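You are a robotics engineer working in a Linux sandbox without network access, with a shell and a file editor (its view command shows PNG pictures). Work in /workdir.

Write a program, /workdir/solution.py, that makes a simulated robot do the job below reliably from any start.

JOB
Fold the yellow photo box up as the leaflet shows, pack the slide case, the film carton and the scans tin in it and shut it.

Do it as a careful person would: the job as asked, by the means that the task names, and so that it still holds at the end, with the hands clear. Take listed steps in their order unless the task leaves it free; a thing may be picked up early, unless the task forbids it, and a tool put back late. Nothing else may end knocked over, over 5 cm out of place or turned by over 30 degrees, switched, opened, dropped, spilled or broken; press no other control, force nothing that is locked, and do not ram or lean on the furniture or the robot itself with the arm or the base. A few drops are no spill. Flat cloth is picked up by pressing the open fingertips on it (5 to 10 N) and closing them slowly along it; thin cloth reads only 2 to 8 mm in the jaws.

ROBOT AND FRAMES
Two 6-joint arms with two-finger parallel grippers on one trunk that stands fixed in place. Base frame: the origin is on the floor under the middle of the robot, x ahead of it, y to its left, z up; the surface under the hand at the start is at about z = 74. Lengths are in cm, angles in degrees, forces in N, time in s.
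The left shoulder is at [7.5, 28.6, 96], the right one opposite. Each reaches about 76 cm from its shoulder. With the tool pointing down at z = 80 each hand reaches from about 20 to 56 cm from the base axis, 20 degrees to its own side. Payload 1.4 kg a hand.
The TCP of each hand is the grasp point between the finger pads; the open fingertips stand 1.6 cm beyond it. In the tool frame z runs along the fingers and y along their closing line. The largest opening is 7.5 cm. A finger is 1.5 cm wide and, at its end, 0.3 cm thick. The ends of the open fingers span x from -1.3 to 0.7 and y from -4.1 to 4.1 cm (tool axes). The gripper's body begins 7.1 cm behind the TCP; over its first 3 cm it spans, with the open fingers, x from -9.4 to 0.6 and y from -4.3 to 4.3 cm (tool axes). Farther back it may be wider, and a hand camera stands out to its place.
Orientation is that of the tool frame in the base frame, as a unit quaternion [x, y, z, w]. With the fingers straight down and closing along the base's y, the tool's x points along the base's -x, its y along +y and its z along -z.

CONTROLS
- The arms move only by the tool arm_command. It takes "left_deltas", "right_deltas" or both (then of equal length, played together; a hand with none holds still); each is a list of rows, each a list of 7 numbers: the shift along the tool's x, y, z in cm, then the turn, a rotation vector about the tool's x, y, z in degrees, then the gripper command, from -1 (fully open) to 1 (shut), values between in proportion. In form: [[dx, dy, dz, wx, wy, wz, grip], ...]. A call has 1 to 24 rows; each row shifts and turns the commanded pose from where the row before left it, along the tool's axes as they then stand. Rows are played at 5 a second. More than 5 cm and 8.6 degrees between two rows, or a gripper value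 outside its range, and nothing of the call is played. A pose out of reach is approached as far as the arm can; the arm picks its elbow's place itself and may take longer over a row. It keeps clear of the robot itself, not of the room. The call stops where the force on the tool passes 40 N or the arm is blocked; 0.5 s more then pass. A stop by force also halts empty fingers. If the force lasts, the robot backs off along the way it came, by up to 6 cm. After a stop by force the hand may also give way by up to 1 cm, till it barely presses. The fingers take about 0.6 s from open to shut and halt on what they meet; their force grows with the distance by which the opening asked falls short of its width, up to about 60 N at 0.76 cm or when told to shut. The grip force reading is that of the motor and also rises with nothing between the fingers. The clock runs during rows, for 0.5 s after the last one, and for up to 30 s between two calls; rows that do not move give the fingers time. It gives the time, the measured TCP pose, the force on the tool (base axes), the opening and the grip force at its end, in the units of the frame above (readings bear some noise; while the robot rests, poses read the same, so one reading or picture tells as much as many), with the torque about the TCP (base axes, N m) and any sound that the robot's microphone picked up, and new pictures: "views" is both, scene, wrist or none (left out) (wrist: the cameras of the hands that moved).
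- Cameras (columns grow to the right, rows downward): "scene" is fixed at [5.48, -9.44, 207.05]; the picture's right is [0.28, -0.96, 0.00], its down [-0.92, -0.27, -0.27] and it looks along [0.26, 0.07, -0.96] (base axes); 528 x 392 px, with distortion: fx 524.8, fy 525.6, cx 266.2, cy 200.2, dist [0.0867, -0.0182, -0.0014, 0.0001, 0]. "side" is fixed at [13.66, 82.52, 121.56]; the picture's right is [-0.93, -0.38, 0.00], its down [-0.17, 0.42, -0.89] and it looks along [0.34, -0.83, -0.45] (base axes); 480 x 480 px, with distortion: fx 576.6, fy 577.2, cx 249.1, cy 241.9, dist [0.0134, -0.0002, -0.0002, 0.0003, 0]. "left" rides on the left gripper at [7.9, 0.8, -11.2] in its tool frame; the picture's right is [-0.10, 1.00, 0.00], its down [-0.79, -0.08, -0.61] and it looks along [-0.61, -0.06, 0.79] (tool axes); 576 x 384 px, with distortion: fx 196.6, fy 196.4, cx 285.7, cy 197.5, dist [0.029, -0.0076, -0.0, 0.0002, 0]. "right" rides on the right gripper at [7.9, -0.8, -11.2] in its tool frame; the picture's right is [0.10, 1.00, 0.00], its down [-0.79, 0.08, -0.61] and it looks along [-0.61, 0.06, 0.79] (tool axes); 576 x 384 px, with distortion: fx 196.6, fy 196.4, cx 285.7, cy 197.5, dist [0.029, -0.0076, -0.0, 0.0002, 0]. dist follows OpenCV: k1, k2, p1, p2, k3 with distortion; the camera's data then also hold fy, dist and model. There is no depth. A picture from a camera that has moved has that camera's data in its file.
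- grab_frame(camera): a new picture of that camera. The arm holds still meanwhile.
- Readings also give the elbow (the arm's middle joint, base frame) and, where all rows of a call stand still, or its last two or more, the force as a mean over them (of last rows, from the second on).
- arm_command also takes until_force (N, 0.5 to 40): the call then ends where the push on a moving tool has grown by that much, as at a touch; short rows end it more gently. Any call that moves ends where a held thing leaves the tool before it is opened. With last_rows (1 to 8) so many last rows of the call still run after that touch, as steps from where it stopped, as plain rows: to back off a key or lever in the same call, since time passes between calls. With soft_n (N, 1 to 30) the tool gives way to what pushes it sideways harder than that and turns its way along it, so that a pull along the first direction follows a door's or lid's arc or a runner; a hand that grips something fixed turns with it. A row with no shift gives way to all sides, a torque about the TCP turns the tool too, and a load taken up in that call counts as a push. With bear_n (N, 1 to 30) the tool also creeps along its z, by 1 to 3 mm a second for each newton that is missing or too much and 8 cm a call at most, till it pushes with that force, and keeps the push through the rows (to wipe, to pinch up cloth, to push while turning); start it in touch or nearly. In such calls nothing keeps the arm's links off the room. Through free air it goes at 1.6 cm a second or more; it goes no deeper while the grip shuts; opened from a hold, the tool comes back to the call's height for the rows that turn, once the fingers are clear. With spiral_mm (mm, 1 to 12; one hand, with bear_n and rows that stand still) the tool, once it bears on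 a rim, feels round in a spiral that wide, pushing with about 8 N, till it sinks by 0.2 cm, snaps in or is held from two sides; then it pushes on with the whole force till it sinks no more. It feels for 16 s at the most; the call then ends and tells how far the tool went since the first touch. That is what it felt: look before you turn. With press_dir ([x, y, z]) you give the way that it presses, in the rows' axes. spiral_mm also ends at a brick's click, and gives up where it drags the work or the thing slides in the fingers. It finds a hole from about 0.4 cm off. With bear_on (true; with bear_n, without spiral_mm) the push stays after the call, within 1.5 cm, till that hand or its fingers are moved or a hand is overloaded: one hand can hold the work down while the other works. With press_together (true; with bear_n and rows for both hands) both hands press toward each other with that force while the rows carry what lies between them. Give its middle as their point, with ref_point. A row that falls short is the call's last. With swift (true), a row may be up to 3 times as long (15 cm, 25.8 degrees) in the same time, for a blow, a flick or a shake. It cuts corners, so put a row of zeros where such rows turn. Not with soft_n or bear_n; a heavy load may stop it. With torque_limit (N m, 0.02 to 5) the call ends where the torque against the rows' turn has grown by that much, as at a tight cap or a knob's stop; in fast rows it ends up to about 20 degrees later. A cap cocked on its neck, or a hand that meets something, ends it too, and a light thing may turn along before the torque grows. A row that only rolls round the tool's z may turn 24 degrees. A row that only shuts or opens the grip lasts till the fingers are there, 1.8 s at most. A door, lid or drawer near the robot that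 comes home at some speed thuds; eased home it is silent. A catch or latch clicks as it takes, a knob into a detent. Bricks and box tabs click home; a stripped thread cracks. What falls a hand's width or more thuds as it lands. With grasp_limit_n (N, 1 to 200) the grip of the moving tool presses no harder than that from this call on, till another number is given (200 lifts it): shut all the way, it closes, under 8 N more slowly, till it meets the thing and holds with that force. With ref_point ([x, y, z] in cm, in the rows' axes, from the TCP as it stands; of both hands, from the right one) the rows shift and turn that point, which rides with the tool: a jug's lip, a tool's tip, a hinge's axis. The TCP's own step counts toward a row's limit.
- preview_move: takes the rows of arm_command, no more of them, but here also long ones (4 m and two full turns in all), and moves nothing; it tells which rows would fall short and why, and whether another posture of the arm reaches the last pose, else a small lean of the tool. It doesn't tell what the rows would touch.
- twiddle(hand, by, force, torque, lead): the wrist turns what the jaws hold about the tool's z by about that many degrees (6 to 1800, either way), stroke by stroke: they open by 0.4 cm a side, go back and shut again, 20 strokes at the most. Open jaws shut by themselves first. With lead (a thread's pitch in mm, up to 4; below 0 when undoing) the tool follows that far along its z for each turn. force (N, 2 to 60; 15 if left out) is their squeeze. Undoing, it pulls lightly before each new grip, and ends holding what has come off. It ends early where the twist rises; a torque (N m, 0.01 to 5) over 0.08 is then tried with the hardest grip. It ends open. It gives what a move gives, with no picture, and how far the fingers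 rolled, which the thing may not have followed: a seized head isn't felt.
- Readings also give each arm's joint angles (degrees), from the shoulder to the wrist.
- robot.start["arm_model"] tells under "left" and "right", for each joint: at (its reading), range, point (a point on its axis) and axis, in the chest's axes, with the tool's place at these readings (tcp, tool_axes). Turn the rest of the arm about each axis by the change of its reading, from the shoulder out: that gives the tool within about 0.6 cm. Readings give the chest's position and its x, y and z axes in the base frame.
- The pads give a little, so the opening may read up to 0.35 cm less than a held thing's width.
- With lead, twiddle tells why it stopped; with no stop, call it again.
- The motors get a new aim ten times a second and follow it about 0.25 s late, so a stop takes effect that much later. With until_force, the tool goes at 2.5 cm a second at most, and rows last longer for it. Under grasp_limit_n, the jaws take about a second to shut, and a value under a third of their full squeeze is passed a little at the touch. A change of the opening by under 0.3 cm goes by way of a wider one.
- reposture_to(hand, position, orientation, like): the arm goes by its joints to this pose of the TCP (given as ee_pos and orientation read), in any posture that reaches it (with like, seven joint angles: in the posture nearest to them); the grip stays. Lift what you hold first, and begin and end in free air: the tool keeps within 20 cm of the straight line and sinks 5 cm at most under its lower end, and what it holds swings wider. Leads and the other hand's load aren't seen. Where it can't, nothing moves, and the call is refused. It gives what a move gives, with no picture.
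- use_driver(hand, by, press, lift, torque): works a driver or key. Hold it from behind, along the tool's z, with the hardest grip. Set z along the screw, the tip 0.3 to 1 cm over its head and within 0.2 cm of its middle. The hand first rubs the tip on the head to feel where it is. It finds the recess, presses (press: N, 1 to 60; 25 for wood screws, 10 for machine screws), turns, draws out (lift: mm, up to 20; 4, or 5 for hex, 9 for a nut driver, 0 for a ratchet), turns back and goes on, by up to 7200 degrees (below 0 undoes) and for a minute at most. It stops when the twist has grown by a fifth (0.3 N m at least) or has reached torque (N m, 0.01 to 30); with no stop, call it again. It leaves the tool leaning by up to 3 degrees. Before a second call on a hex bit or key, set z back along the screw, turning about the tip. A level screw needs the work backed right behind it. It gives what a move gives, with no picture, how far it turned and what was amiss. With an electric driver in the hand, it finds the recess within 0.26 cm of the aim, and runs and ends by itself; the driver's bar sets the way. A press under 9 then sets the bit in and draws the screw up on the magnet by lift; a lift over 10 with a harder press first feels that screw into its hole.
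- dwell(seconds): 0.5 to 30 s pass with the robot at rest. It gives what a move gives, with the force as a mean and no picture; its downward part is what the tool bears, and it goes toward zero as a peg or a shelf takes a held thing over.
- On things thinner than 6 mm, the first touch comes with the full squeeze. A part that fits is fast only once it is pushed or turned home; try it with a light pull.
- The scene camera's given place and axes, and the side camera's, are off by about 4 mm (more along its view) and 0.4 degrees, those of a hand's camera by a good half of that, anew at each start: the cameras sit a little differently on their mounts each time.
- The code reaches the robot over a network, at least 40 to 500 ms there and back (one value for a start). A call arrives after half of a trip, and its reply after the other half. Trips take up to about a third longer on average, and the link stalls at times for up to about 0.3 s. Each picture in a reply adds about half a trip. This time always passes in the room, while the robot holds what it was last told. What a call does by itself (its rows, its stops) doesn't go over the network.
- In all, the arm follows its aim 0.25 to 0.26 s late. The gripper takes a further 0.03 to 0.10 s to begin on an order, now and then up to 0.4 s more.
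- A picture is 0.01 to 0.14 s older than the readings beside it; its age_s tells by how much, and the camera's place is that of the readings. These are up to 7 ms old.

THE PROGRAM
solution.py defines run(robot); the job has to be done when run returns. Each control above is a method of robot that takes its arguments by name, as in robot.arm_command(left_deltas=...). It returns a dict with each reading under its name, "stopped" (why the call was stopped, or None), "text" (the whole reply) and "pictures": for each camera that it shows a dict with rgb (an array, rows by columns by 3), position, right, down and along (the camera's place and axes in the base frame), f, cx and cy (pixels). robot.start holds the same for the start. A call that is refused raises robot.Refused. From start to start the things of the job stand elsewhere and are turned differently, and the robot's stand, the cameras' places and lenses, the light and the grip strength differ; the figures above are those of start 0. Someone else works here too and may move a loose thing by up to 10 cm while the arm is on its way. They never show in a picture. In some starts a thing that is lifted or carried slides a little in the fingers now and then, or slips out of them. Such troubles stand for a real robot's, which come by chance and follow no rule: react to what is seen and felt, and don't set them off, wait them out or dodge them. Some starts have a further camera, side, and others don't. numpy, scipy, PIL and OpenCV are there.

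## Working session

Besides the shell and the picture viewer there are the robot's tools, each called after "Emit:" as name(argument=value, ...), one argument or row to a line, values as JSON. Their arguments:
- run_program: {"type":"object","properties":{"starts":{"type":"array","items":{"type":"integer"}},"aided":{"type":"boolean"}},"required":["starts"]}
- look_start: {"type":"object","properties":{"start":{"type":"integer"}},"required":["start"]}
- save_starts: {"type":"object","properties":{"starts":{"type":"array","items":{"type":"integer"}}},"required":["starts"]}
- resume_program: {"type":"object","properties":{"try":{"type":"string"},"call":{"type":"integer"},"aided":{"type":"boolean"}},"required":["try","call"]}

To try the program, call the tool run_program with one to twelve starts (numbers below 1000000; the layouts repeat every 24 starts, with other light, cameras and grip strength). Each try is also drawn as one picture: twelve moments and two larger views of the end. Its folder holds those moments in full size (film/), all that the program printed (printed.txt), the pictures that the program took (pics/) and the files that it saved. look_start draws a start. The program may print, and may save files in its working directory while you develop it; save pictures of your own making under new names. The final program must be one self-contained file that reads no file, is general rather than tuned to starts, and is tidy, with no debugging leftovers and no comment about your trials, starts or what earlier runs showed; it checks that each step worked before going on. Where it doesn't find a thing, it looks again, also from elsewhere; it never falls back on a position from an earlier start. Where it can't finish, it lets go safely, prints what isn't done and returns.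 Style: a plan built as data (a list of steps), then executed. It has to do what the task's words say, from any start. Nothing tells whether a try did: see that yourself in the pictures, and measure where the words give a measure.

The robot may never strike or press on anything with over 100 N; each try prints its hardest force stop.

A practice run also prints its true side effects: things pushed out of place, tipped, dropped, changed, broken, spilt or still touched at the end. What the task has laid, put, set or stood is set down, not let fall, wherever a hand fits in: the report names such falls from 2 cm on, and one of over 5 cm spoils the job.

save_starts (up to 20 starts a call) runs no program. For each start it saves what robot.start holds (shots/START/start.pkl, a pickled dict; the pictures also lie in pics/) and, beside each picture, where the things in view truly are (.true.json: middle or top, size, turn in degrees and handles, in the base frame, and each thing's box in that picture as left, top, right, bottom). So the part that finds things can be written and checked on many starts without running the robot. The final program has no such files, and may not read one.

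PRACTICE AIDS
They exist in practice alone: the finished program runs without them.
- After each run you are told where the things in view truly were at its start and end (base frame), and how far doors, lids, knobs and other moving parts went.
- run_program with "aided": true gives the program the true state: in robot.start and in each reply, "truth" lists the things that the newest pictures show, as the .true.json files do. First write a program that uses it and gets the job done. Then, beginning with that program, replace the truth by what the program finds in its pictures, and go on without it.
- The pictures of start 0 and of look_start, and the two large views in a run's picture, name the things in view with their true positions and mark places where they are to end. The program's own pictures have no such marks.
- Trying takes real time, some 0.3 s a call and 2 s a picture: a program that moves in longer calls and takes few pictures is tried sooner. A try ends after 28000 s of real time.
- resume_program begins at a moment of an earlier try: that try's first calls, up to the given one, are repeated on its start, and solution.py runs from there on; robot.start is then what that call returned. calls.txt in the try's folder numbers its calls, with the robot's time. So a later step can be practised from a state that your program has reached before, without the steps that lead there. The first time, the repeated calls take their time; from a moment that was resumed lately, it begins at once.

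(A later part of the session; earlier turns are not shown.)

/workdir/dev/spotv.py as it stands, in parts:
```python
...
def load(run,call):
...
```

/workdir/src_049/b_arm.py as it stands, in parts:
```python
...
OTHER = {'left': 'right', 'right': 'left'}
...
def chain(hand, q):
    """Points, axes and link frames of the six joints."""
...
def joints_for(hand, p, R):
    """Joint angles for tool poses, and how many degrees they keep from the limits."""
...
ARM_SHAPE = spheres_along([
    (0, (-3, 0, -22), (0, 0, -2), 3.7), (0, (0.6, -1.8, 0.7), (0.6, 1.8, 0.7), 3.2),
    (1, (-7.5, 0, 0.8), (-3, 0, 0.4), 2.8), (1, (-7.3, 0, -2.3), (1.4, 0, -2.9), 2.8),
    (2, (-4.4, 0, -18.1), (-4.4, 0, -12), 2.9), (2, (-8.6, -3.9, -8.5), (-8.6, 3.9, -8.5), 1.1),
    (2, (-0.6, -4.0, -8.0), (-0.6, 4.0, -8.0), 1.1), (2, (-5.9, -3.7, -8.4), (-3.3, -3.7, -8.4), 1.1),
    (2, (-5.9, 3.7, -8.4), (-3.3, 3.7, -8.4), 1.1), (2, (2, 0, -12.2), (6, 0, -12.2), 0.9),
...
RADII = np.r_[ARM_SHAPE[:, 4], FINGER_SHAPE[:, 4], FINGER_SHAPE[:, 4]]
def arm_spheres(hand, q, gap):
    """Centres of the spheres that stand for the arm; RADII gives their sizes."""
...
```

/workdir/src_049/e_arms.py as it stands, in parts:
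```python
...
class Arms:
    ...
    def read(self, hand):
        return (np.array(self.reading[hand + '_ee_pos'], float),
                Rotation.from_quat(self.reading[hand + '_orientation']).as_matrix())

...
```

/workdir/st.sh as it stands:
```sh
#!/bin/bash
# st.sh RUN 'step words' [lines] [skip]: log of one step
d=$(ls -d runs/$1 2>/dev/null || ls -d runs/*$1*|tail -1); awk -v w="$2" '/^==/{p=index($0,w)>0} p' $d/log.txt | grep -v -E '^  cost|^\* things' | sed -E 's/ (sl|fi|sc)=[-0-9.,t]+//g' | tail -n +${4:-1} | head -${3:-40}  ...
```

```bash
cd /workdir && cat > /tmp/g.py <<'EOF'
import pickle,sys
exec(''.join(open('src/'+f).read() for f in ('a_geom.py','b_arm.py')))
rec=pickle.load(open('runs/049_start30/rec.pkl','rb'))
def q(rep,hand):
    return joints_for(hand,np.array(rep[hand+'_ee_pos']),Rotation.from_quat(rep[hand+'_orientation']).as_matrix())[0]
for i in list(range(166,178))+[186,197,208,219,230]:
    (name,kw),rep=rec[i]
    if not isinstance(rep,dict) or 'left_ee_pos' not in rep: print(i,name,str(rep)[:100],{k:np.round(v,1) for k,v in kw.items() if k!='hand' and k!='camera'}); continue
    a=arm_spheres('left',q(rep,'left'),rep['left_finger_gap']); b=arm_spheres('right',q(rep,'right'),rep['right_finger_gap'])
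    d=cdist(a,b)-RADII[:,None]-RADII[None]
    k=np.unravel_index(d.argmin(),d.shape)
    print(i,name,round(d.min(),1),k,a[k[0]].round(1),b[k[1]].round(1),q(rep,'left').round(),q(rep,'right').round())
    if rep.get('stopped'): print('   ',rep['text'][:700])
print(ARM_SHAPE.round(1))
EOF
python3 /tmp/g.py
```

```text
166 arm_command 6.7 (np.int64(30), np.int64(41)) [38.1  9.5 85.8] [34.8  2.1 85.8] [ 24.  33. 117.  20.  78.  -1.] [ 39.  26. 110.  33.  81.  92.]
167 grab_frame {'stopped': None, 'text': 'taken', 'taken': '', 'truth': [{'name': 'yellow photo box', 'centre': [36 {}
168 arm_command 7.2 (np.int64(30), np.int64(45)) [38.1  9.4 94. ] [35.4  1.8 91. ] [ 25.  21. 113.  34.  78.  -1.] [ 39.  26. 110.  33.  81.  92.]
169 reposture_to 32.8 (np.int64(26), np.int64(38)) [ 26.   39.  104.8] [26.9  4.3 97. ] [-29.  -1. 108.  72.  90. -28.] [ 39.  26. 110.  33.  81.  92.]
170 reposture_to 21.9 (np.int64(22), np.int64(11)) [ 33.7  39.1 105.4] [ 39.6  14.1 107.6] [-29.  -1. 108.  73.  90. -29.] [53. 46. 59. 60. 87. 34.]
171 reposture_to 10.1 (np.int64(30), np.int64(11)) [ 31.   39.3 105.3] [ 30.2  25.8 101.5] [-29.  -1. 108.  73.  90. -29.] [ 67.  67.  33.  65.  93. -26.]
172 arm_command 10.1 (np.int64(30), np.int64(11)) [ 31.   39.3 105.3] [ 30.3  25.9 101.4] [-29.  -1. 108.  73.  90. -29.] [ 67.  68.  32.  66.  93. -29.]
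173 arm_command 12.5 (np.int64(26), np.int64(14)) [ 25.7  39.  104.9] [29.7 25.  97.3] [-29.  -1. 108.  73.  90. -29.] [ 67.  70.  44.  54.  93. -29.]
174 arm_command 12.6 (np.int64(26), np.int64(14)) [ 25.7  39.  104.9] [29.6 25.  97.1] [-29.  -1. 108.  73.  90. -29.] [ 67.  70.  44.  53.  94. -29.]
175 arm_command 10.2 (np.int64(1), np.int64(5)) [ 32.6  15.6 119.1] [ 23.7  11.3 104.6] [ 28.  53.  50.  69.  78. -57.] [ 67.  70.  44.  53.  94. -29.]
    time_s: 407.3
left_ee_pos: [49.36, 6.81, 87.69]
left_orientation: [0.681, 0.722, -0.083, 0.09]
left_contact_force: [-2.5, 1.1, -0.3]
left_wrist_torque: [-0.03, 0.02, -0.01]
left_finger_gap: 0.0
left_grip_force: 30.9
left_joint angles: [28.4, 52.8, 0.0, 50.3, 69.2, 78.1, -57.5]
left_elbow: [26.29, 19.01, 111.91]
left hand out of reach, approached as far as the arm can: row 22 (row 22: the arm would meet the other arm; short by 1.0 cm and 1.0 degrees)
right_ee_pos: [30.0, 17.57, 76.58]
right_orientation: [0.735, -0.668, -0.002, -0.118]
right_contact_force: [-3.3, -0.1, 14.8]
right_wrist_torque: [-0.13, 0.06, 0.0]
right_finger_gap: 0.0
right_grip_force: 0.1
right_joint angles: [66.8, 69.7, 0.0,
176 arm_command 10.1 (np.int64(1), np.int64(5)) [ 32.6  15.6 119.1] [ 23.6  11.3 104.7] [ 28.  53.  51.  68.  78. -57.] [ 67.  70.  44.  53.  94. -29.]
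177 arm_command 10.1 (np.int64(1), np.int64(5)) [ 32.6  15.6 119.1] [ 23.6  11.3 104.7] [ 28.  53.  51.  68.  78. -57.] [ 67.  70.  44.  53.  94. -29.]
186 arm_command 9.3 (np.int64(1), np.int64(4)) [ 32.4  14.4 118.6] [ 22.6   9.  106.2] [ 31.  53.  54.  64.  77. -74.] [ 67.  69.  45.  52.  94. -30.]
    time_s: 430.0
left_ee_pos: [49.77, 4.65, 86.0]
left_orientation: [0.789, 0.6, -0.077, 0.109]
left_contact_force: [0.1, 1.4, 1.1]
left_wrist_torque: [-0.04, 0.0, -0.06]
left_finger_gap: 0.0
left_grip_force: 30.8
left_joint angles: [30.6, 52.7, 0.0, 54.6, 64.3, 77.1, -74.0]
left_elbow: [25.8, 18.28, 112.0]
left hand out of reach, approached as far as the arm can: row 24 (row 24: the arm would meet the other arm; short by 3.0 cm and 5.0 degrees)
right_ee_pos: [29.84, 17.69, 76.56]
right_orientation: [0.743, -0.659, -0.007, -0.119]
right_contact_force: [-4.4, -2.4, 14.2]
right_wrist_torque: [-0.07, 0.08, -0.01]
right_finger_gap: 0.01
right_grip_force: 1.0
right_joint angles: [67.0, 69.2, 0.0, 45
197 arm_command 9.1 (np.int64(1), np.int64(4)) [ 32.4  14.3 118.5] [ 22.7   8.8 106.3] [ 31.  53.  54.  64.  77. -73.] [ 67.  69.  47.  52.  94. -31.]
    time_s: 452.5
left_ee_pos: [49.77, 4.57, 85.87]
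left_orientation: [0.786, 0.603, -0.075, 0.108]
left_contact_force: [0.2, 0.0, 0.2]
left_wrist_torque: [-0.01, -0.02, -0.01]
left_finger_gap: 0.0
left_grip_force: 31.4
left_joint angles: [30.7, 52.9, 0.0, 54.5, 64.2, 77.4, -73.4]
left_elbow: [25.8, 18.2, 111.9]
left hand out of reach, approached as far as the arm can: row 23 (row 23: the arm would meet the other arm; short by 0.9 cm and 1.0 degrees)
right_ee_pos: [29.99, 17.39, 76.57]
right_orientation: [0.745, -0.657, -0.005, -0.118]
right_contact_force: [-4.7, -2.8, 12.7]
right_wrist_torque: [-0.05, 0.05, 0.0]
right_finger_gap: 0.01
right_grip_force: 0.8
right_joint angles: [66.7, 68.5, 0.0, 
208 arm_command 9.7 (np.int64(1), np.int64(4)) [ 32.6  15.4 118.7] [ 22.8   8.6 106.4] [ 29.  55.  46.  70.  77. -70.] [ 66.  68.  49.  51.  94. -32.]
    time_s: 475.3
left_ee_pos: [50.99, 5.73, 88.12]
left_orientation: [0.76, 0.636, -0.075, 0.113]
left_contact_force: [-9.7, 4.4, -0.6]
left_wrist_torque: [0.0, 0.05, 0.01]
left_finger_gap: 0.0
left_grip_force: 31.2
left_joint angles: [28.8, 54.5, 0.0, 46.5, 70.0, 77.3, -70.4]
left_elbow: [26.59, 18.71, 111.31]
left hand out of reach, approached as far as the arm can: row 23 (row 23: the arm would meet the other arm; short by 2.3 cm and 4.0 degrees)
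right_ee_pos: [30.2, 17.02, 76.52]
right_orientation: [0.747, -0.654, -0.003, -0.118]
right_contact_force: [-3.0, 0.0, 13.9]
right_wrist_torque: [-0.11, 0.06, -0.03]
right_finger_gap: 0.01
right_grip_force: 0.4
right_joint angles: [66.4, 67.8, 0.0, 
219 arm_command 9.6 (np.int64(1), np.int64(5)) [ 33.   15.4 118.4] [ 24.   10.4 105. ] [ 28.  54.  50.  68.  78. -70.] [ 66.  66.  51.  49.  93. -32.]
    time_s: 497.5
left_ee_pos: [50.73, 6.48, 86.67]
left_orientation: [0.758, 0.64, -0.072, 0.101]
left_contact_force: [-0.5, 1.2, 0.3]
left_wrist_torque: [0.0, 0.04, -0.01]
left_finger_gap: 0.0
left_grip_force: 30.9
left_joint angles: [28.4, 54.1, 0.0, 50.4, 67.6, 78.1, -70.4]
left_elbow: [26.6, 18.93, 111.5]
left hand out of reach, approached as far as the arm can: row 23 (row 23: the arm would meet the other arm; short by 2.8 cm and 5.0 degrees)
right_ee_pos: [30.28, 16.65, 76.54]
right_orientation: [0.749, -0.652, -0.008, -0.118]
right_contact_force: [-3.4, -2.2, 12.3]
right_wrist_torque: [-0.04, 0.05, 0.0]
right_finger_gap: 0.01
right_grip_force: 0.4
right_joint angles: [66.0, 66.2, 0.0, 51
230 arm_command 12.5 (np.int64(0), np.int64(3)) [ 31.   16.7 119. ] [ 18.2   8.3 106.2] [ 28.  56.  47.  68.  78. -70.] [ 72.  70.  51.  47. 118. -30.]
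    time_s: 520.2
left_ee_pos: [51.47, 6.42, 86.52]
left_orientation: [0.754, 0.644, -0.071, 0.106]
left_contact_force: [5.2, -3.1, 1.2]
left_wrist_torque: [-0.03, 0.01, -0.04]
left_finger_gap: 0.0
left_grip_force: 30.6
left_joint angles: [28.1, 55.9, 0.0, 47.5, 68.1, 78.1, -70.0]
left_elbow: [26.99, 18.78, 110.79]
left hand out of reach, approached as far as the arm can: row 23 (row 23: the arm would meet the other arm; short by 1.1 cm and 2.0 degrees)
right_ee_pos: [30.96, 16.51, 76.49]
right_orientation: [0.736, -0.625, 0.183, -0.187]
right_contact_force: [0.4, -4.1, 2.2]
right_wrist_torque: [0.02, -0.03, 0.0]
right_finger_gap: 0.0
right_grip_force: 0.1
right_joint angles: [72.4, 69.6, 0.0, 5
[[  0.   -3.    0.  -22.    3.7]
 [  0.   -2.6   0.  -19.1   3.7]
 [  0.   -2.1   0.  -16.3   3.7]
 [  0.   -1.7   0.  -13.4   3.7]
 [  0.   -1.3   0.  -10.6   3.7]
 [  0.   -0.9   0.   -7.7   3.7]
 [  0.   -0.4   0.   -4.9   3.7]
 [  0.    0.    0.   -2.    3.7]
 [  0.    0.6  -1.8   0.7   3.2]
 [  0.    0.6   0.    0.7   3.2]
 [  0.    0.6   1.8   0.7   3.2]
 [  1.   -7.5   0.    0.8   2.8]
 [  1.   -5.2   0.    0.6   2.8]
 [  1.   -3.    0.    0.4   2.8]
 [  1.   -7.3   0.   -2.3   2.8]
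 [  1.   -4.4   0.   -2.5   2.8]
 [  1.   -1.5   0.   -2.7   2.8]
 [  1.    1.4   0.   -2.9   2.8]
 [  2.   -4.4   0.  -18.1   2.9]
 [  2.   -4.4   0.  -16.1   2.9]
 [  2.   -4.4   0.  -14.    2.9]
 [  2.   -4.4   0.  -12.    2.9]
 [  2.   -8.6  -3.9  -8.5   1.1]
 [  2.   -8.6  -1.3  -8.5   1.1]
 [  2.   -8.6   1.3  -8.5   1.1]
 [  2.   -8.6   3.9  -8.5   1.1]
 [  2.   -0.6  -4.   -8.    1.1]
 [  2.   -0.6  -1.3  -8.    1.1]
 [  2.   -0.6   1.3  -8.    1.1]
 [  2.   -0.6   4.   -8.    1.1]
 [  2.   -5.9  -3.7  -8.4   1.1]
 [  2.   -3.3  -3.7  -8.4   1.1]
 [  2.   -5.9   3.7  -8.4   1.1]
 [  2.   -3.3   3.7  -8.4   1.1]
 [  2.    2.    0.  -12.2   0.9]
 [  2.    4.    0.  -12.2   0.9]
 [  2.    6.    0.  -12.2   0.9]
 [  2.    8.6  -0.5 -12.1   1.7]
 [  2.    8.6   0.5 -12.1   1.7]]
```

View /workdir/runs/049_start30/film.png

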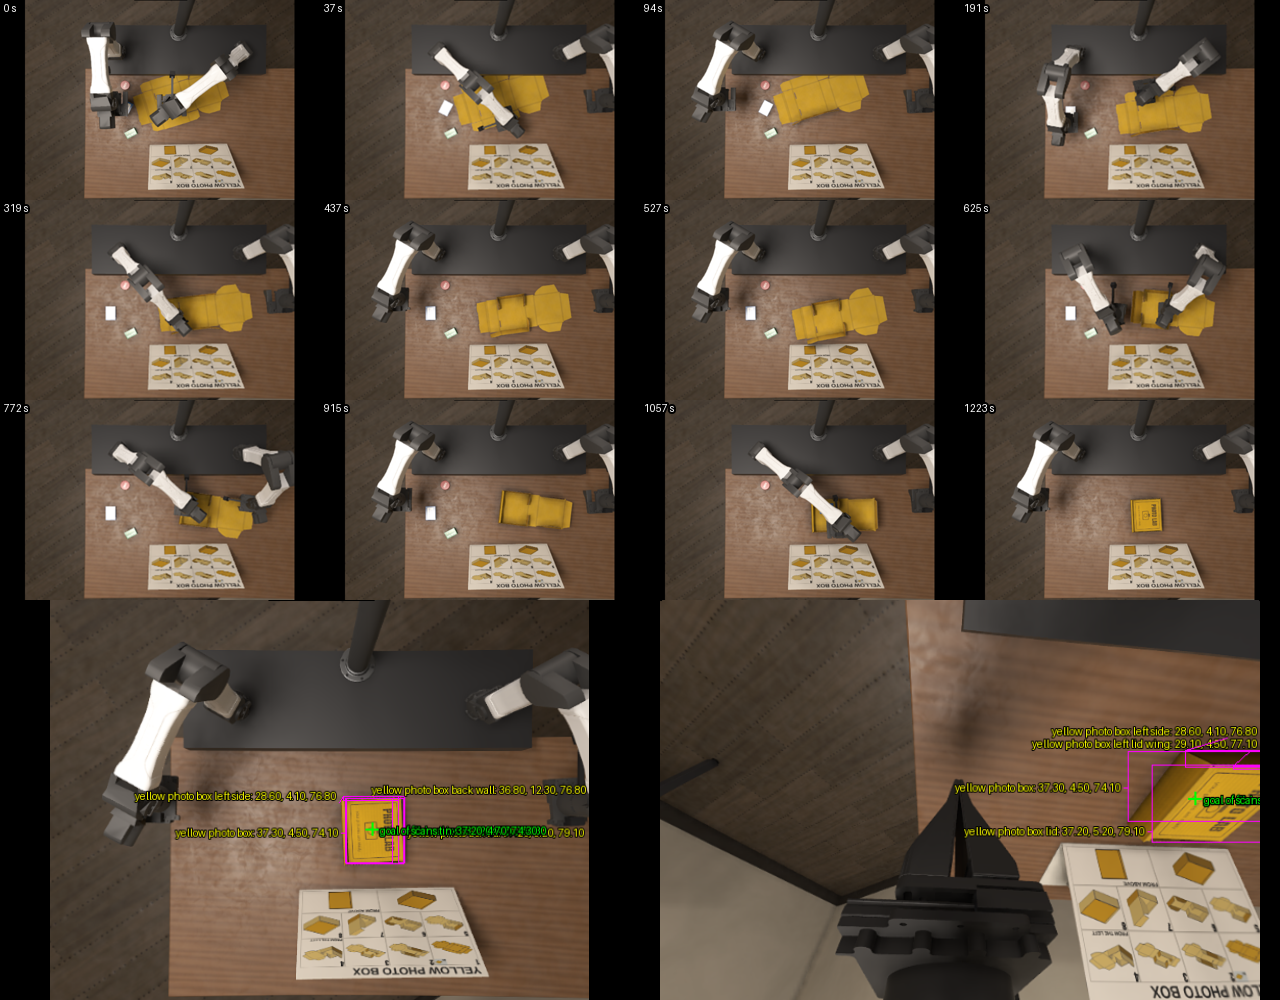

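```bash
cd /workdir && cat > /tmp/g.py <<'EOF'
import pickle,sys,glob
exec(''.join(open('src/'+f).read() for f in ('a_geom.py','b_arm.py')))
def q(rep,hand):
    return joints_for(hand,np.array(rep[hand+'_ee_pos']),Rotation.from_quat(rep[hand+'_orientation']).as_matrix())[0]
def upper(rep,hand):
    P=chain(hand,q(rep,hand))[0]
    return np.linspace(P[1],P[2],14)
def gap(rep,hand):
    o=OTHER[hand]
    b=arm_spheres(o,q(rep,o),rep[o+'_finger_gap'])
    d=cdist(upper(rep,hand),b)-RADII[None]
    k=np.unravel_index(d.argmin(),d.shape)
    return round(d.min(),1),int(k[0]),int(k[1])
rec=pickle.load(open('runs/049_start30/rec.pkl','rb'))
for i in [175,176,177,186,197,208,219,230]:
    rep=rec[i][1]
    print(i,gap(rep,'left'),gap(rep,'right'))
for run in sorted(glob.glob('runs/04[6-9]_*')):
    try: rec=pickle.load(open(run+'/rec.pkl','rb'))
    except Exception: continue
    g=[(min(gap(rep,'left'),gap(rep,'right')),i) for i,((n,k),rep) in enumerate(rec) if isinstance(rep,dict) and 'left_ee_pos' in rep]
    print(run,sorted(g)[:2], sum('other arm' in str(rep.get('text')) for _,rep in rec if isinstance(rep,dict)))
EOF
python3 /tmp/g.py | sed 's/np.float64//g'
```

```text
175 ((5.8), 10, 7) ((26.2), 13, 1)
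176 ((5.7), 10, 7) ((26.2), 13, 1)
177 ((5.7), 10, 7) ((26.2), 13, 1)
186 ((5.6), 11, 6) ((24.9), 13, 2)
197 ((5.6), 11, 6) ((24.7), 13, 2)
208 ((5.6), 11, 7) ((25.7), 13, 1)
219 ((6.0), 11, 7) ((25.8), 13, 1)
230 ((4.9), 8, 7) ((26.7), 13, 0)
runs/046_start0 [(((10.7), 13, 14), 211), (((10.9), 13, 14), 212)] 0
runs/046_start12 [(((4.4), 12, 6), 280), (((4.5), 12, 6), 279)] 1
runs/046_start13 [(((3.2), 10, 14), 175), (((5.2), 10, 14), 173)] 1
runs/046_start2 [(((6.7), 12, 7), 163), (((7.2), 12, 7), 161)] 0
runs/046_start21 [(((8.5), 13, 14), 199), (((10.4), 11, 14), 181)] 0
runs/046_start4 [(((13.3), 13, 14), 228), (((13.5), 13, 14), 227)] 0
runs/047_start0 [(((27.1), 13, 38), 33), (((27.1), 13, 38), 34)] 0
runs/048_start25 [(((9.8), 13, 14), 190), (((9.9), 13, 14), 191)] 0
runs/048_start27 [(((5.1), 13, 6), 219), (((5.5), 13, 5), 215)] 1
runs/048_start29 [(((11.7), 12, 14), 219), (((11.8), 13, 14), 218)] 0
runs/048_start32 [(((14.5), 13, 14), 251), (((14.6), 13, 14), 250)] 0
runs/048_start33 [(((22.7), 2, 37), 97), (((23.1), 0, 37), 94)] 0
runs/048_start36 [(((9.0), 13, 14), 261), (((10.4), 11, 14), 242)] 0
runs/048_start39 [(((14.4), 13, 8), 465), (((14.5), 13, 8), 464)] 0
runs/048_start46 [(((18.5), 10, 8), 66), (((18.5), 10, 8), 67)] 0
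runs/049_start30 [(((4.8), 8, 7), 232), (((4.9), 8, 7), 230)] 18
runs/049_start31 [(((10.3), 13, 14), 267), (((10.3), 13, 14), 268)] 0
runs/049_start34 [(((13.6), 13, 8), 406), (((13.7), 13, 8), 405)] 0
runs/049_start35 [(((6.1), 13, 7), 249), (((6.1), 13, 7), 250)] 3
runs/049_start38 [(((9.2), 13, 14), 258), (((10.2), 11, 14), 240)] 0
runs/049_start40 [(((4.3), 12, 14), 142), (((7.1), 12, 14), 139)] 0
runs/049_start41 [(((13.4), 12, 14), 200), (((13.5), 12, 14), 199)] 0
runs/049_start42 [(((13.3), 13, 14), 216), (((13.5), 13, 14), 215)] 0
runs/049_start43 [(((5.9), 11, 10), 264), (((7.8), 11, 6), 259)] 1
runs/049_start44 [(((14.1), 13, 14), 192), (((14.3), 13, 14), 191)] 0
runs/049_start47 [(((10.5), 12, 14), 189), (((10.5), 12, 14), 190)] 0
runs/049_start57 [(((15.1), 12, 14), 205), (((15.2), 12, 14), 204)] 0
```

```bash
cd /workdir && cat > /tmp/g.py <<'EOF'
import pickle,sys,glob,re
for run in sorted(glob.glob('runs/04[6-9]_*')):
    try: rec=pickle.load(open(run+'/rec.pkl','rb'))
    except Exception: continue
    for i,((n,k),rep) in enumerate(rec):
        if isinstance(rep,dict) and 'start30' not in run:
            for l in str(rep.get('text')).split('\n'):
                if 'other arm' in l or 'out of reach' in l: print(run,i,n,l[:230])
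EOF
python3 /tmp/g.py | cut -c6-; grep -h REFUSED runs/04[6-9]*/log.txt | cut -d' ' -f2- | sort | uniq -c; grep -c REFUSED runs/04[6-9]*/log.txt | grep -v ':0'
```

```text
046_start12 284 arm_command right hand out of reach, approached as far as the arm can: row 2 (row 2: the arm would meet the other arm; short by 1.1 cm and 0.0 degrees)
046_start13 181 reposture_to stopped (left hand): the force on the tool passed its limit at 40 N (the readings are from after the stop) (forearm on the other arm); the commanded pose is now the measured one
048_start27 219 arm_command right hand out of reach, approached as far as the arm can: row 4 (row 4: the arm would meet the other arm; short by 2.3 cm and 0.0 degrees)
049_start35 249 arm_command right hand out of reach, approached as far as the arm can: row 4 (row 4: the arm would meet the other arm; short by 1.8 cm and 0.0 degrees)
049_start35 250 arm_command left hand out of reach, approached as far as the arm can: row 1 (row 1: the arm would meet the other arm; short by 0.8 cm and 1.0 degrees)
049_start35 251 arm_command right hand out of reach, approached as far as the arm can: row 1 (row 1: the arm would meet the other arm; short by 1.2 cm and 0.0 degrees)
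049_start43 264 arm_command right hand out of reach, approached as far as the arm can: row 3 (row 3: the arm would meet the other arm; short by 1.9 cm and 0.0 degrees)
049_start47 235 arm_command right hand out of reach, approached as far as the arm can: row 1 (row 1: the arm can't take that pose from this posture; short by 0.0 cm and 3.0 degrees)
     10 REFUSED reposture_to it found no way there; nothing moved
runs/046_start13/log.txt:1
runs/048_start46/log.txt:2
runs/049_start30/log.txt:6
runs/049_start35/log.txt:1
```

```bash
cd /workdir && for s in 31 34 35 38 40 41 42 43 44 47; do echo "--- $s"; grep -E 'RECOVER|REFUSED|!|RELOC' runs/049_start$s/log.txt | cut -c1-190; done
```

```text
--- 31
* RECOVER ['the tabs of the inner wall have not clicked in']
364 r a-0.0 I[-0.7 1.3] O[0.2 1.4] r4 F[4 1 29] g0.9 !heard: click, click LS=89 RS=89 WT=80 IW=101 B=40.5,4.4,-4,z74.5,t2
--- 34
266 r a-0.1 I[-3.0 2.7] O[0.5 2.7] r0 F[1 2 1] g3.5 !stopped in row 2 (right hand): the held thing left the tool; the commanded pose is now the measured one WT=17
275 r a0.2 I[-0.3 1.5] O[0.6 1.5] r2 F[3 1 28] g0.9 !heard: click, click LS=89 RS=89 WT=80 IW=100 B=33.3,10.4,-5,z74.4,t1
350 l a-0.0 I[-2.9 0.8] O[-2.2 1.4] r41 F[-2 -3 9] g0.9 !stopped in row 12 (left hand): the force on the tool passed its limit at 43 N (the readings are from after the RW=156 B=33.1,11.0,-3
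460 r [3.6 -2.5 2.8] F[-1 -1 -1] g2.1 !stopped in row 9 (right hand): the held thing left the tool; the commanded pose is now the measured one sc=41.0,3.2,75.2,173
* RECOVER ['the scans tin slipped out of the jaws']
--- 35
249 r [-4.2 10.2 4.8] F[-1 -3 -3] g0.0 !right hand out of reach, approached as far as the arm can: row 4 (row 4: the arm would meet the other arm; sho 
250 REFUSED reposture_to it found no way there; nothing moved
251 l [8.1 0.1 9.4] F[-4 2 -1] g5.5 !left hand out of reach, approached as far as the arm can: row 1 (row 1: the arm would meet the other arm; shor 
* RECOVER ['the left arm cannot get there']
252 r [-4.3 10.1 4.9] F[-2 -4 -3] g0.0 !right hand out of reach, approached as far as the arm can: row 1 (row 1: the arm would meet the other arm; sho 
* RECOVER ['the tabs of the inner wall have not clicked in']
330 r a0.2 I[-0.4 1.2] O[0.5 1.2] r1 F[3 1 27] g0.9 !heard: click, click WT=80 IW=100
--- 38
299 r a0.1 I[-0.3 1.4] O[0.6 1.4] r-2 F[1 -1 30] g0.9 !heard: click, click LS=89 WT=80 IW=100 B=36.6,9.0,0,z74.8,t3
367 l a-0.0 I[-1.7 0.7] O[0.7 2.8] r41 F[-2 -1 5] g3.1 !stopped in row 11 (left hand): the force on the tool passed its limit at 46 N (the readings are from after the RW=82 B=34.9,8.2,4
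--- 40
232 r a0.1 I[-0.6 1.9] O[0.3 1.9] r-0 F[1 0 28] g0.9 !heard: click, click LS=89 RS=89 WT=80 IW=100 B=35.4,8.5,2,z74.4,t2
303 l a0.0 I[-1.8 0.3] O[1.2 2.8] r39 F[-0 -1 5] g3.9 !stopped in row 10 (left hand): the force on the tool passed its limit at 46 N (the readings are from after the RW=70 B=34.1,7.3,7
--- 41
* RECOVER ['the tabs of the inner wall have not clicked in']
278 r a-0.1 I[-0.7 1.8] O[0.2 1.8] r0 F[3 1 27] g0.9 !heard: click, click LS=89 RS=89 WT=82 IW=99 B=38.6,4.1,2,z74.5,t3
* RECOVER ['the scans tin is not alone in the jaws']
--- 42
255 r a0.2 I[-1.0 2.0] O[-0.1 2.1] r3 F[3 3 4] g0.9 !heard: click, click B=39.9,4.4,0
319 l a0.2 I[-2.0 0.7] O[0.2 2.7] r42 F[0 -1 5] g3.1 !stopped in row 12 (left hand): the force on the tool passed its limit at 45 N (the readings are from after the RW=86 B=38.5,4.4,4
329 l a0.2 I[-2.4 0.8] O[-0.9 2.0] r40 F[0 2 2] g2.0 !stopped in row 9 (left hand): the force on the tool passed its limit at 48 N (the readings are from after the  RW=125 B=38.6,4.5,2
--- 43
32 l a-0.2 I[-1.5 0.6] O[1.4 3.3] r42 F[-2 1 7] g3.9 !stopped in row 10 (left hand): the force on the tool passed its limit at 44 N (the readings are from after the RS=79 B=30.3,27.3,-21
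74 r [12.4 -42.0 6.5] F[-1 -1 0] g1.4 !stopped in row 12 (right hand): the held thing left the tool; the commanded pose is now the measured one fi=27.1,-11.3,75.9,-79
* RECOVER ['the film carton slipped out of the jaws']
* RECOVER ['the box was not seen']
264 r [-4.4 10.2 5.6] F[-0 -2 -3] g0.0 !right hand out of reach, approached as far as the arm can: row 3 (row 3: the arm would meet the other arm; sho 
287 r a-0.2 I[-0.8 2.1] O[0.2 2.1] r-0 F[3 0 21] g0.9 !heard: click, click LS=89 RS=89 WT=80 IW=100 BW=0 B=36.7,6.8,4,z74.4,t1
* RECOVER ['the lid does not stay shut']
--- 44
* RECOVER ['the tabs of the inner wall have not clicked in']
270 r a-0.2 I[-0.7 2.2] O[0.2 2.2] r1 F[3 1 21] g0.9 !heard: click, click LS=89 WT=80 IW=101 BW=1 B=38.8,2.9,-1,z74.6,t3
346 l a-0.1 I[-2.4 1.0] O[-1.8 1.5] r43 F[-0 -2 7] g0.8 !stopped in row 10 (left hand): the force on the tool passed its limit at 40 N (the readings are from after the RW=146 B=37.8,4.0,1
--- 47
235 r a-0.3 I[-1.2 1.9] O[-0.3 2.0] r2 F[-0 1 1] g0.9 !right hand out of reach, approached as far as the arm can: row 1 (row 1: the arm can't take that pose from thi 
* RECOVER ['the tabs of the inner wall have not clicked in']
274 r a0.2 I[-0.5 1.9] O[0.4 1.9] r0 F[1 -1 26] g0.9 !heard: click, click LS=89 WT=81 IW=99 BW=0 B=36.3,3.8,1,z74.6,t3
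* RECOVER ['the left wing does not stay up']
369 l a0.2 I[-1.6 0.7] O[1.0 3.0] r42 F[0 1 4] g3.5 !stopped in row 11 (left hand): the force on the tool passed its limit at 44 N (the readings are from after the RW=71 B=33.8,6.9,2
```

```bash
cd /workdir && W=200 ./st.sh 049_start57 'left side upright' 20; W=200 ./st.sh 049_start57 'right side upright' 30; W=200 ./st.sh 049_start57 'roll the' 30
```

```text
== set the left side upright call 196 t=407 LS=66 RS=67 LFE=97 RFE=94 LBE=95 RBE=88 FW=46 IW=25
197 l [0.5 3.5 8.1] F[0 -1 -2] g0.0 
200 l [4.5 10.2 7.4] F[-0 0 0] g0.0 
201 l [4.6 10.1 0.3] F[-0 0 2] g0.0 
202 l [4.4 10.0 0.1] F[3 4 18] g0.0 
  stance right [-3.  0.  0.  0.] left
205 r a0.0 I[-1.6 8.4] O[4.0 8.1] r-4 F[0 -0 1] g5.5 
206 look right moved [0.1 -0.1 -0.0] err [0.4 0.9 0.7] 257 IW:19>18(25) 
207 r a-0.1 I[-5.4 4.3] O[0.1 4.0] r-3 F[-2 3 1] g5.5 LS=90
208 r a0.0 I[-3.4 8.2] O[2.1 7.9] r-4 F[1 -0 -2] g5.5 LS=82
== set the right side upright call 208 t=432 LS=82 RS=67 LFE=97 RFE=94 LBE=95 RBE=88 FW=46 IW=25
  stance right [  3.  18.   0. 180.] left
211 r a0.2 I[-1.9 8.3] O[3.6 7.9] r-4 F[-3 4 -1] g5.5 
212 look right moved [-1.8 -2.0 -1.4] err [-1.4 -1.1 -0.7] 178 IW:18>18(25) LS:84>89(82) 
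213 r a-0.1 I[-3.2 9.0] O[2.5 8.4] r-6 F[2 -3 1] g5.7 !stopped in row 6 (right hand): the force on the tool passed its limit at 58 N (the readings are from after the RS=86 RFE=80 FW=16 IW=24 B=37.1,2.
214 r a0.2 I[-3.5 8.1] O[1.8 7.7] r-4 F[-0 0 -1] g5.4 RS=83
== roll the inner wall over the ears call 214 t=441 LS=82 RS=83 LFE=97 RFE=80 LBE=95 RBE=88 FW=16 IW=24
215 l [6.4 12.1 8.7] F[0 1 -1] g0.0 
218 l [0.1 4.1 12.5] F[0 -0 -0] g7.5 
219 look left moved [0.5 0.6 -0.4] err [-0.9 -0.4 -1.1] 135 FW:44>44(16) IW:18>19(24) LS:89>89(82) RS:84>80(83) RFE:93>93(80) 
220 l [-0.0 4.1 7.5] F[0 -0 0] g7.5 
221 l [-0.0 4.0 7.5] F[-3 -0 1] g7.5 
222 l [-0.1 4.1 5.6] F[0 1 2] g7.5 
223 l [-0.1 2.5 5.2] F[-2 -2 13] g7.4 LS=90 RS=88 LBE=114 RBE=110 B=36.8,2.8,-1
  stance right [  5.3   0.    0.  180. ] left
225 r a0.1 I[8.1 10.7] O[13.0 7.3] r-34 F[0 -0 1] g6.0 LS=92 RS=90 LBE=119 RBE=117
226 look right moved [0.9 -2.9 2.2] err [0.3 -3.4 1.1] 254 FW:44>44(16) IW:19>19(24) LBE:94>94(119) RS:80>80(90) RFE:93>93(80) RBE:86>86(117) 
* RECOVER ['the box has moved']
227 l [-0.3 5.7 11.0] F[-1 1 -1] g7.5 LS=83 RS=84 LBE=95 RBE=88 B=37.0,3.0,0
230 look scene moved [0.2 3.9 0.3] err [0.3 0.3 0.4] 518 FW:44>27(16) IW:19>11(24) LS:90>85(83) LBE:94>89(95) RS:80>85(84) RFE:93>94(80) 
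233 l [-0.0 4.1 12.6] F[-1 0 1] g7.5 
234 look left moved [-0.3 0.1 0.1] err [-0.0 0.3 0.5] 171 FW:27>25(16) IW:11>13(24) LBE:89>89(95) RFE:94>93(80) RBE:84>81(88) 
235 l [-0.0 4.1 7.4] F[1 -0 -0] g7.5 
236 l [0.2 4.0 7.6] F[-1 0 -0] g7.5 
237 l [-0.0 4.1 5.6] F[-0 -0 3] g7.5 
238 l [0.0 2.4 5.1] F[-4 -2 12] g7.4 LS=90 RS=89 LBE=115 RBE=114 B=36.9,3.0,0
  stance right [  5.3   0.    0.  180. ] left
240 r a-0.0 I[8.1 10.6] O[13.1 7.3] r-34 F[-0 -0 1] g6.0 LS=92 RS=90 LBE=119 RBE=121 FW=14
241 look right moved [0.1 0.0 -0.1] err [0.2 0.4 0.4] 317 FW:25>21(14) IW:13>19(24) LS:85>84(92) LBE:89>89(119) RFE:93>92(80) RBE:81>81(121) 
242 r a-0.1 I[7.5 7.7] O[12.4 4.3] r-35 F[1 0 1] g6.0 RFE=81 FW=13
243 r a0.2 I[-2.5 4.4] O[2.9 3.9] r-5 F[3 3 1] g5.5 RS=92 RFE=89 LBE=122 RBE=126 FW=54 WT=2 IW=25 B=36.9,3.1,0
244 r a0.2 I[-2.0 3.8] O[2.2 3.7] r-1 F[3 4 1] g4.2 FW=61
245 l [0.3 2.7 10.5] F[0 0 -1] g7.5 LS=88 RS=84 LFE=86 LBE=95 RBE=88 FW=54 IW=26 BW=1 B=37.2,4.2,-1,t1
246 r a-0.0 I[-3.2 3.0] O[0.4 3.0] r1 F[2 2 2] g3.6 LS=86 LFE=85 RBE=87 FW=56 WT=3 IW=28 BW=0 B=37.4,5.4,-1
247 r a-0.1 I[-3.2 2.3] O[0.4 2.3] r0 F[-2 0 12] g3.6 LS=84 LFE=84 LBE=94 FW=55 BW=-1 B=37.4,5.5,-1
248 r a-0.0 I[-2.8 2.3] O[0.5 2.2] r-1 F[-2 -0 17] g3.3 LS=83 FW=61 WT=4 BW=-2 LID=-2 B=37.4,5.4,-1,z75.1,t7
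```

```bash
cd /workdir && cat src/c_box.py
```

```text
# ---------------------------------------------------------------- the blank
CARD, WALL = 0.27, 5.3


class Panel:
    """A convex piece of the flat blank, hinged to its parent."""

    def __init__(self, parent, hinge, out, corners):
        self.parent = parent
        self.hinge = np.array([*hinge, CARD / 2])
        self.out = np.array([*out, 0.0])
        self.axis = np.cross(self.out, Z)
        corners = np.array([[x, y, CARD / 2] for x, y in corners])
        if np.cross(corners[1] - corners[0], corners[2] - corners[1])[2] < 0:
            corners = corners[::-1]
        self.corners = corners
        edges = np.roll(corners, -1, 0) - corners
        self.normals = unit(np.cross(edges, Z))
        rim = [(c + e * t, n) for c, e, n in zip(corners, edges, self.normals)
               for t in (np.arange(int(norm(e) / 0.4) + 1) + 0.5) / (int(norm(e) / 0.4) + 1)]
        self.rim, self.rim_normals = map(np.array, zip(*rim))
        grid = np.stack(np.meshgrid(np.arange(-13.65, 14, 0.7), np.arange(-18.9, 32, 0.7), CARD / 2), -1).reshape(-1, 3)
        self.face = grid[self.outside(grid) < -0.1]

    def outside(self, points):
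        return (points @ self.normals.T - (self.corners * self.normals).sum(1)).max(-1)


def make_panels():
    def strip(y0, w0, y1, w1):
        return [(-w0, y0), (w0, y0), (w1, y1), (-w1, y1)]

    panels = {
        'base': Panel(None, (0, 0), (0, 1), strip(-7.65, 8.65, 7.65, 8.65)),
        'front wall': Panel('base', (0, -7.65), (0, -1), strip(-7.65, 8.78, -12.97, 8.78)),
        'wall top': Panel('front wall', (0, -12.97), (0, -1), strip(-12.97, 8.4, -13.64, 8.4)),
        'inner wall': Panel('wall top', (0, -13.64), (0, -1), strip(-13.64, 8.4, -18.73, 8.13)),
        'back wall': Panel('base', (0, 7.65), (0, 1), strip(7.65, 8.6, 12.95, 8.6)),
        'lid': Panel('back wall', (0, 12.95), (0, 1), strip(12.95, 8.25, 27.2, 8.25)),
        'flap': Panel('lid', (0, 27.2), (0, 1), strip(27.2, 7.75, 31.75, 6.55))}
    wing = [(8.2, 13.5), (9.2, 13.8), (10.2, 14.6), (11.3, 16.1), (12.7, 18.65), (12.7, 24.9), (8.2, 26.6)]
    ear = [(9.0, 7.33), (13.8, 7.33), (13.8, 11.3), (12.75, 13.28), (9.0, 13.28)]
    for side, s in (('left', -1), ('right', 1)):
        panels[side + ' side'] = Panel('base', (8.65 * s, 0), (s, 0),
                                       [(8.65 * s, -7.33), (13.97 * s, -7.33), (13.97 * s, 7.33), (8.65 * s, 7.33)])
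        panels[side + ' wing'] = Panel('lid', (8.2 * s, 21.7), (s, 0), [(x * s, y) for x, y in wing])
        for end, e in (('front', -1), ('back', 1)):
            panels[f'{side} {end} ear'] = Panel(side + ' side', (11.3 * s, 7.33 * e), (0, e),
                                                [(x * s, y * e) for x, y in ear])
    return panels


PANELS = make_panels()


def ribbed(name):
    """Which points of a panel's rim lie on a cut across the flutes of the card."""
    panel = PANELS[name]
    beyond = panel.rim + 0.15 * panel.rim_normals
    return (abs(panel.rim_normals[:, 0]) > 0.75) & np.all([other.outside(beyond) > 0 for other in PANELS.values()], 0)


RIBBED = {name: ribbed(name) for name in PANELS}


def family(name):
    """A panel and all that hang on it."""
    return [name] + [kin for child, panel in PANELS.items() if panel.parent == name for kin in family(child)]


def span(name):
    """How far from its hinge a panel ends, with all that hang on it."""
    return max(((PANELS[kin].corners - PANELS[name].hinge) @ PANELS[name].out).max() for kin in family(name))


def panel_poses(angles):
    """For each panel the pose that takes its points on the flat blank into the box frame."""
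    poses = {'base': (np.zeros(3), np.eye(3))}
    for name, panel in PANELS.items():
        if panel.parent:
            p, R = poses[panel.parent]
            fold = turn(panel.axis, angles.get(name, 0.0))
            poses[name] = (p + R @ (panel.hinge - fold @ panel.hinge), R @ fold)
    return poses


def card_points(poses, part, names=PANELS):
    return np.vstack([poses[n][0] + getattr(PANELS[n], part) @ poses[n][1].T for n in names])


def card_depth(poses, eye, rays, skip=()):
    """How far along each ray from the eye (box frame) the nearest card lies."""
    depth = np.full(len(rays), np.inf)
    for name, (p, R) in poses.items():
        if name not in skip:
            origin, way = (eye - p) @ R, rays @ R
            t = (CARD / 2 - origin[2]) / np.where(abs(way[:, 2]) < 1e-9, 1e-9, way[:, 2])
            hit = (t > 0) & (PANELS[name].outside(origin + t[:, None] * way) < 0.02)
            depth = np.where(hit, np.minimum(depth, t), depth)
    return depth
```

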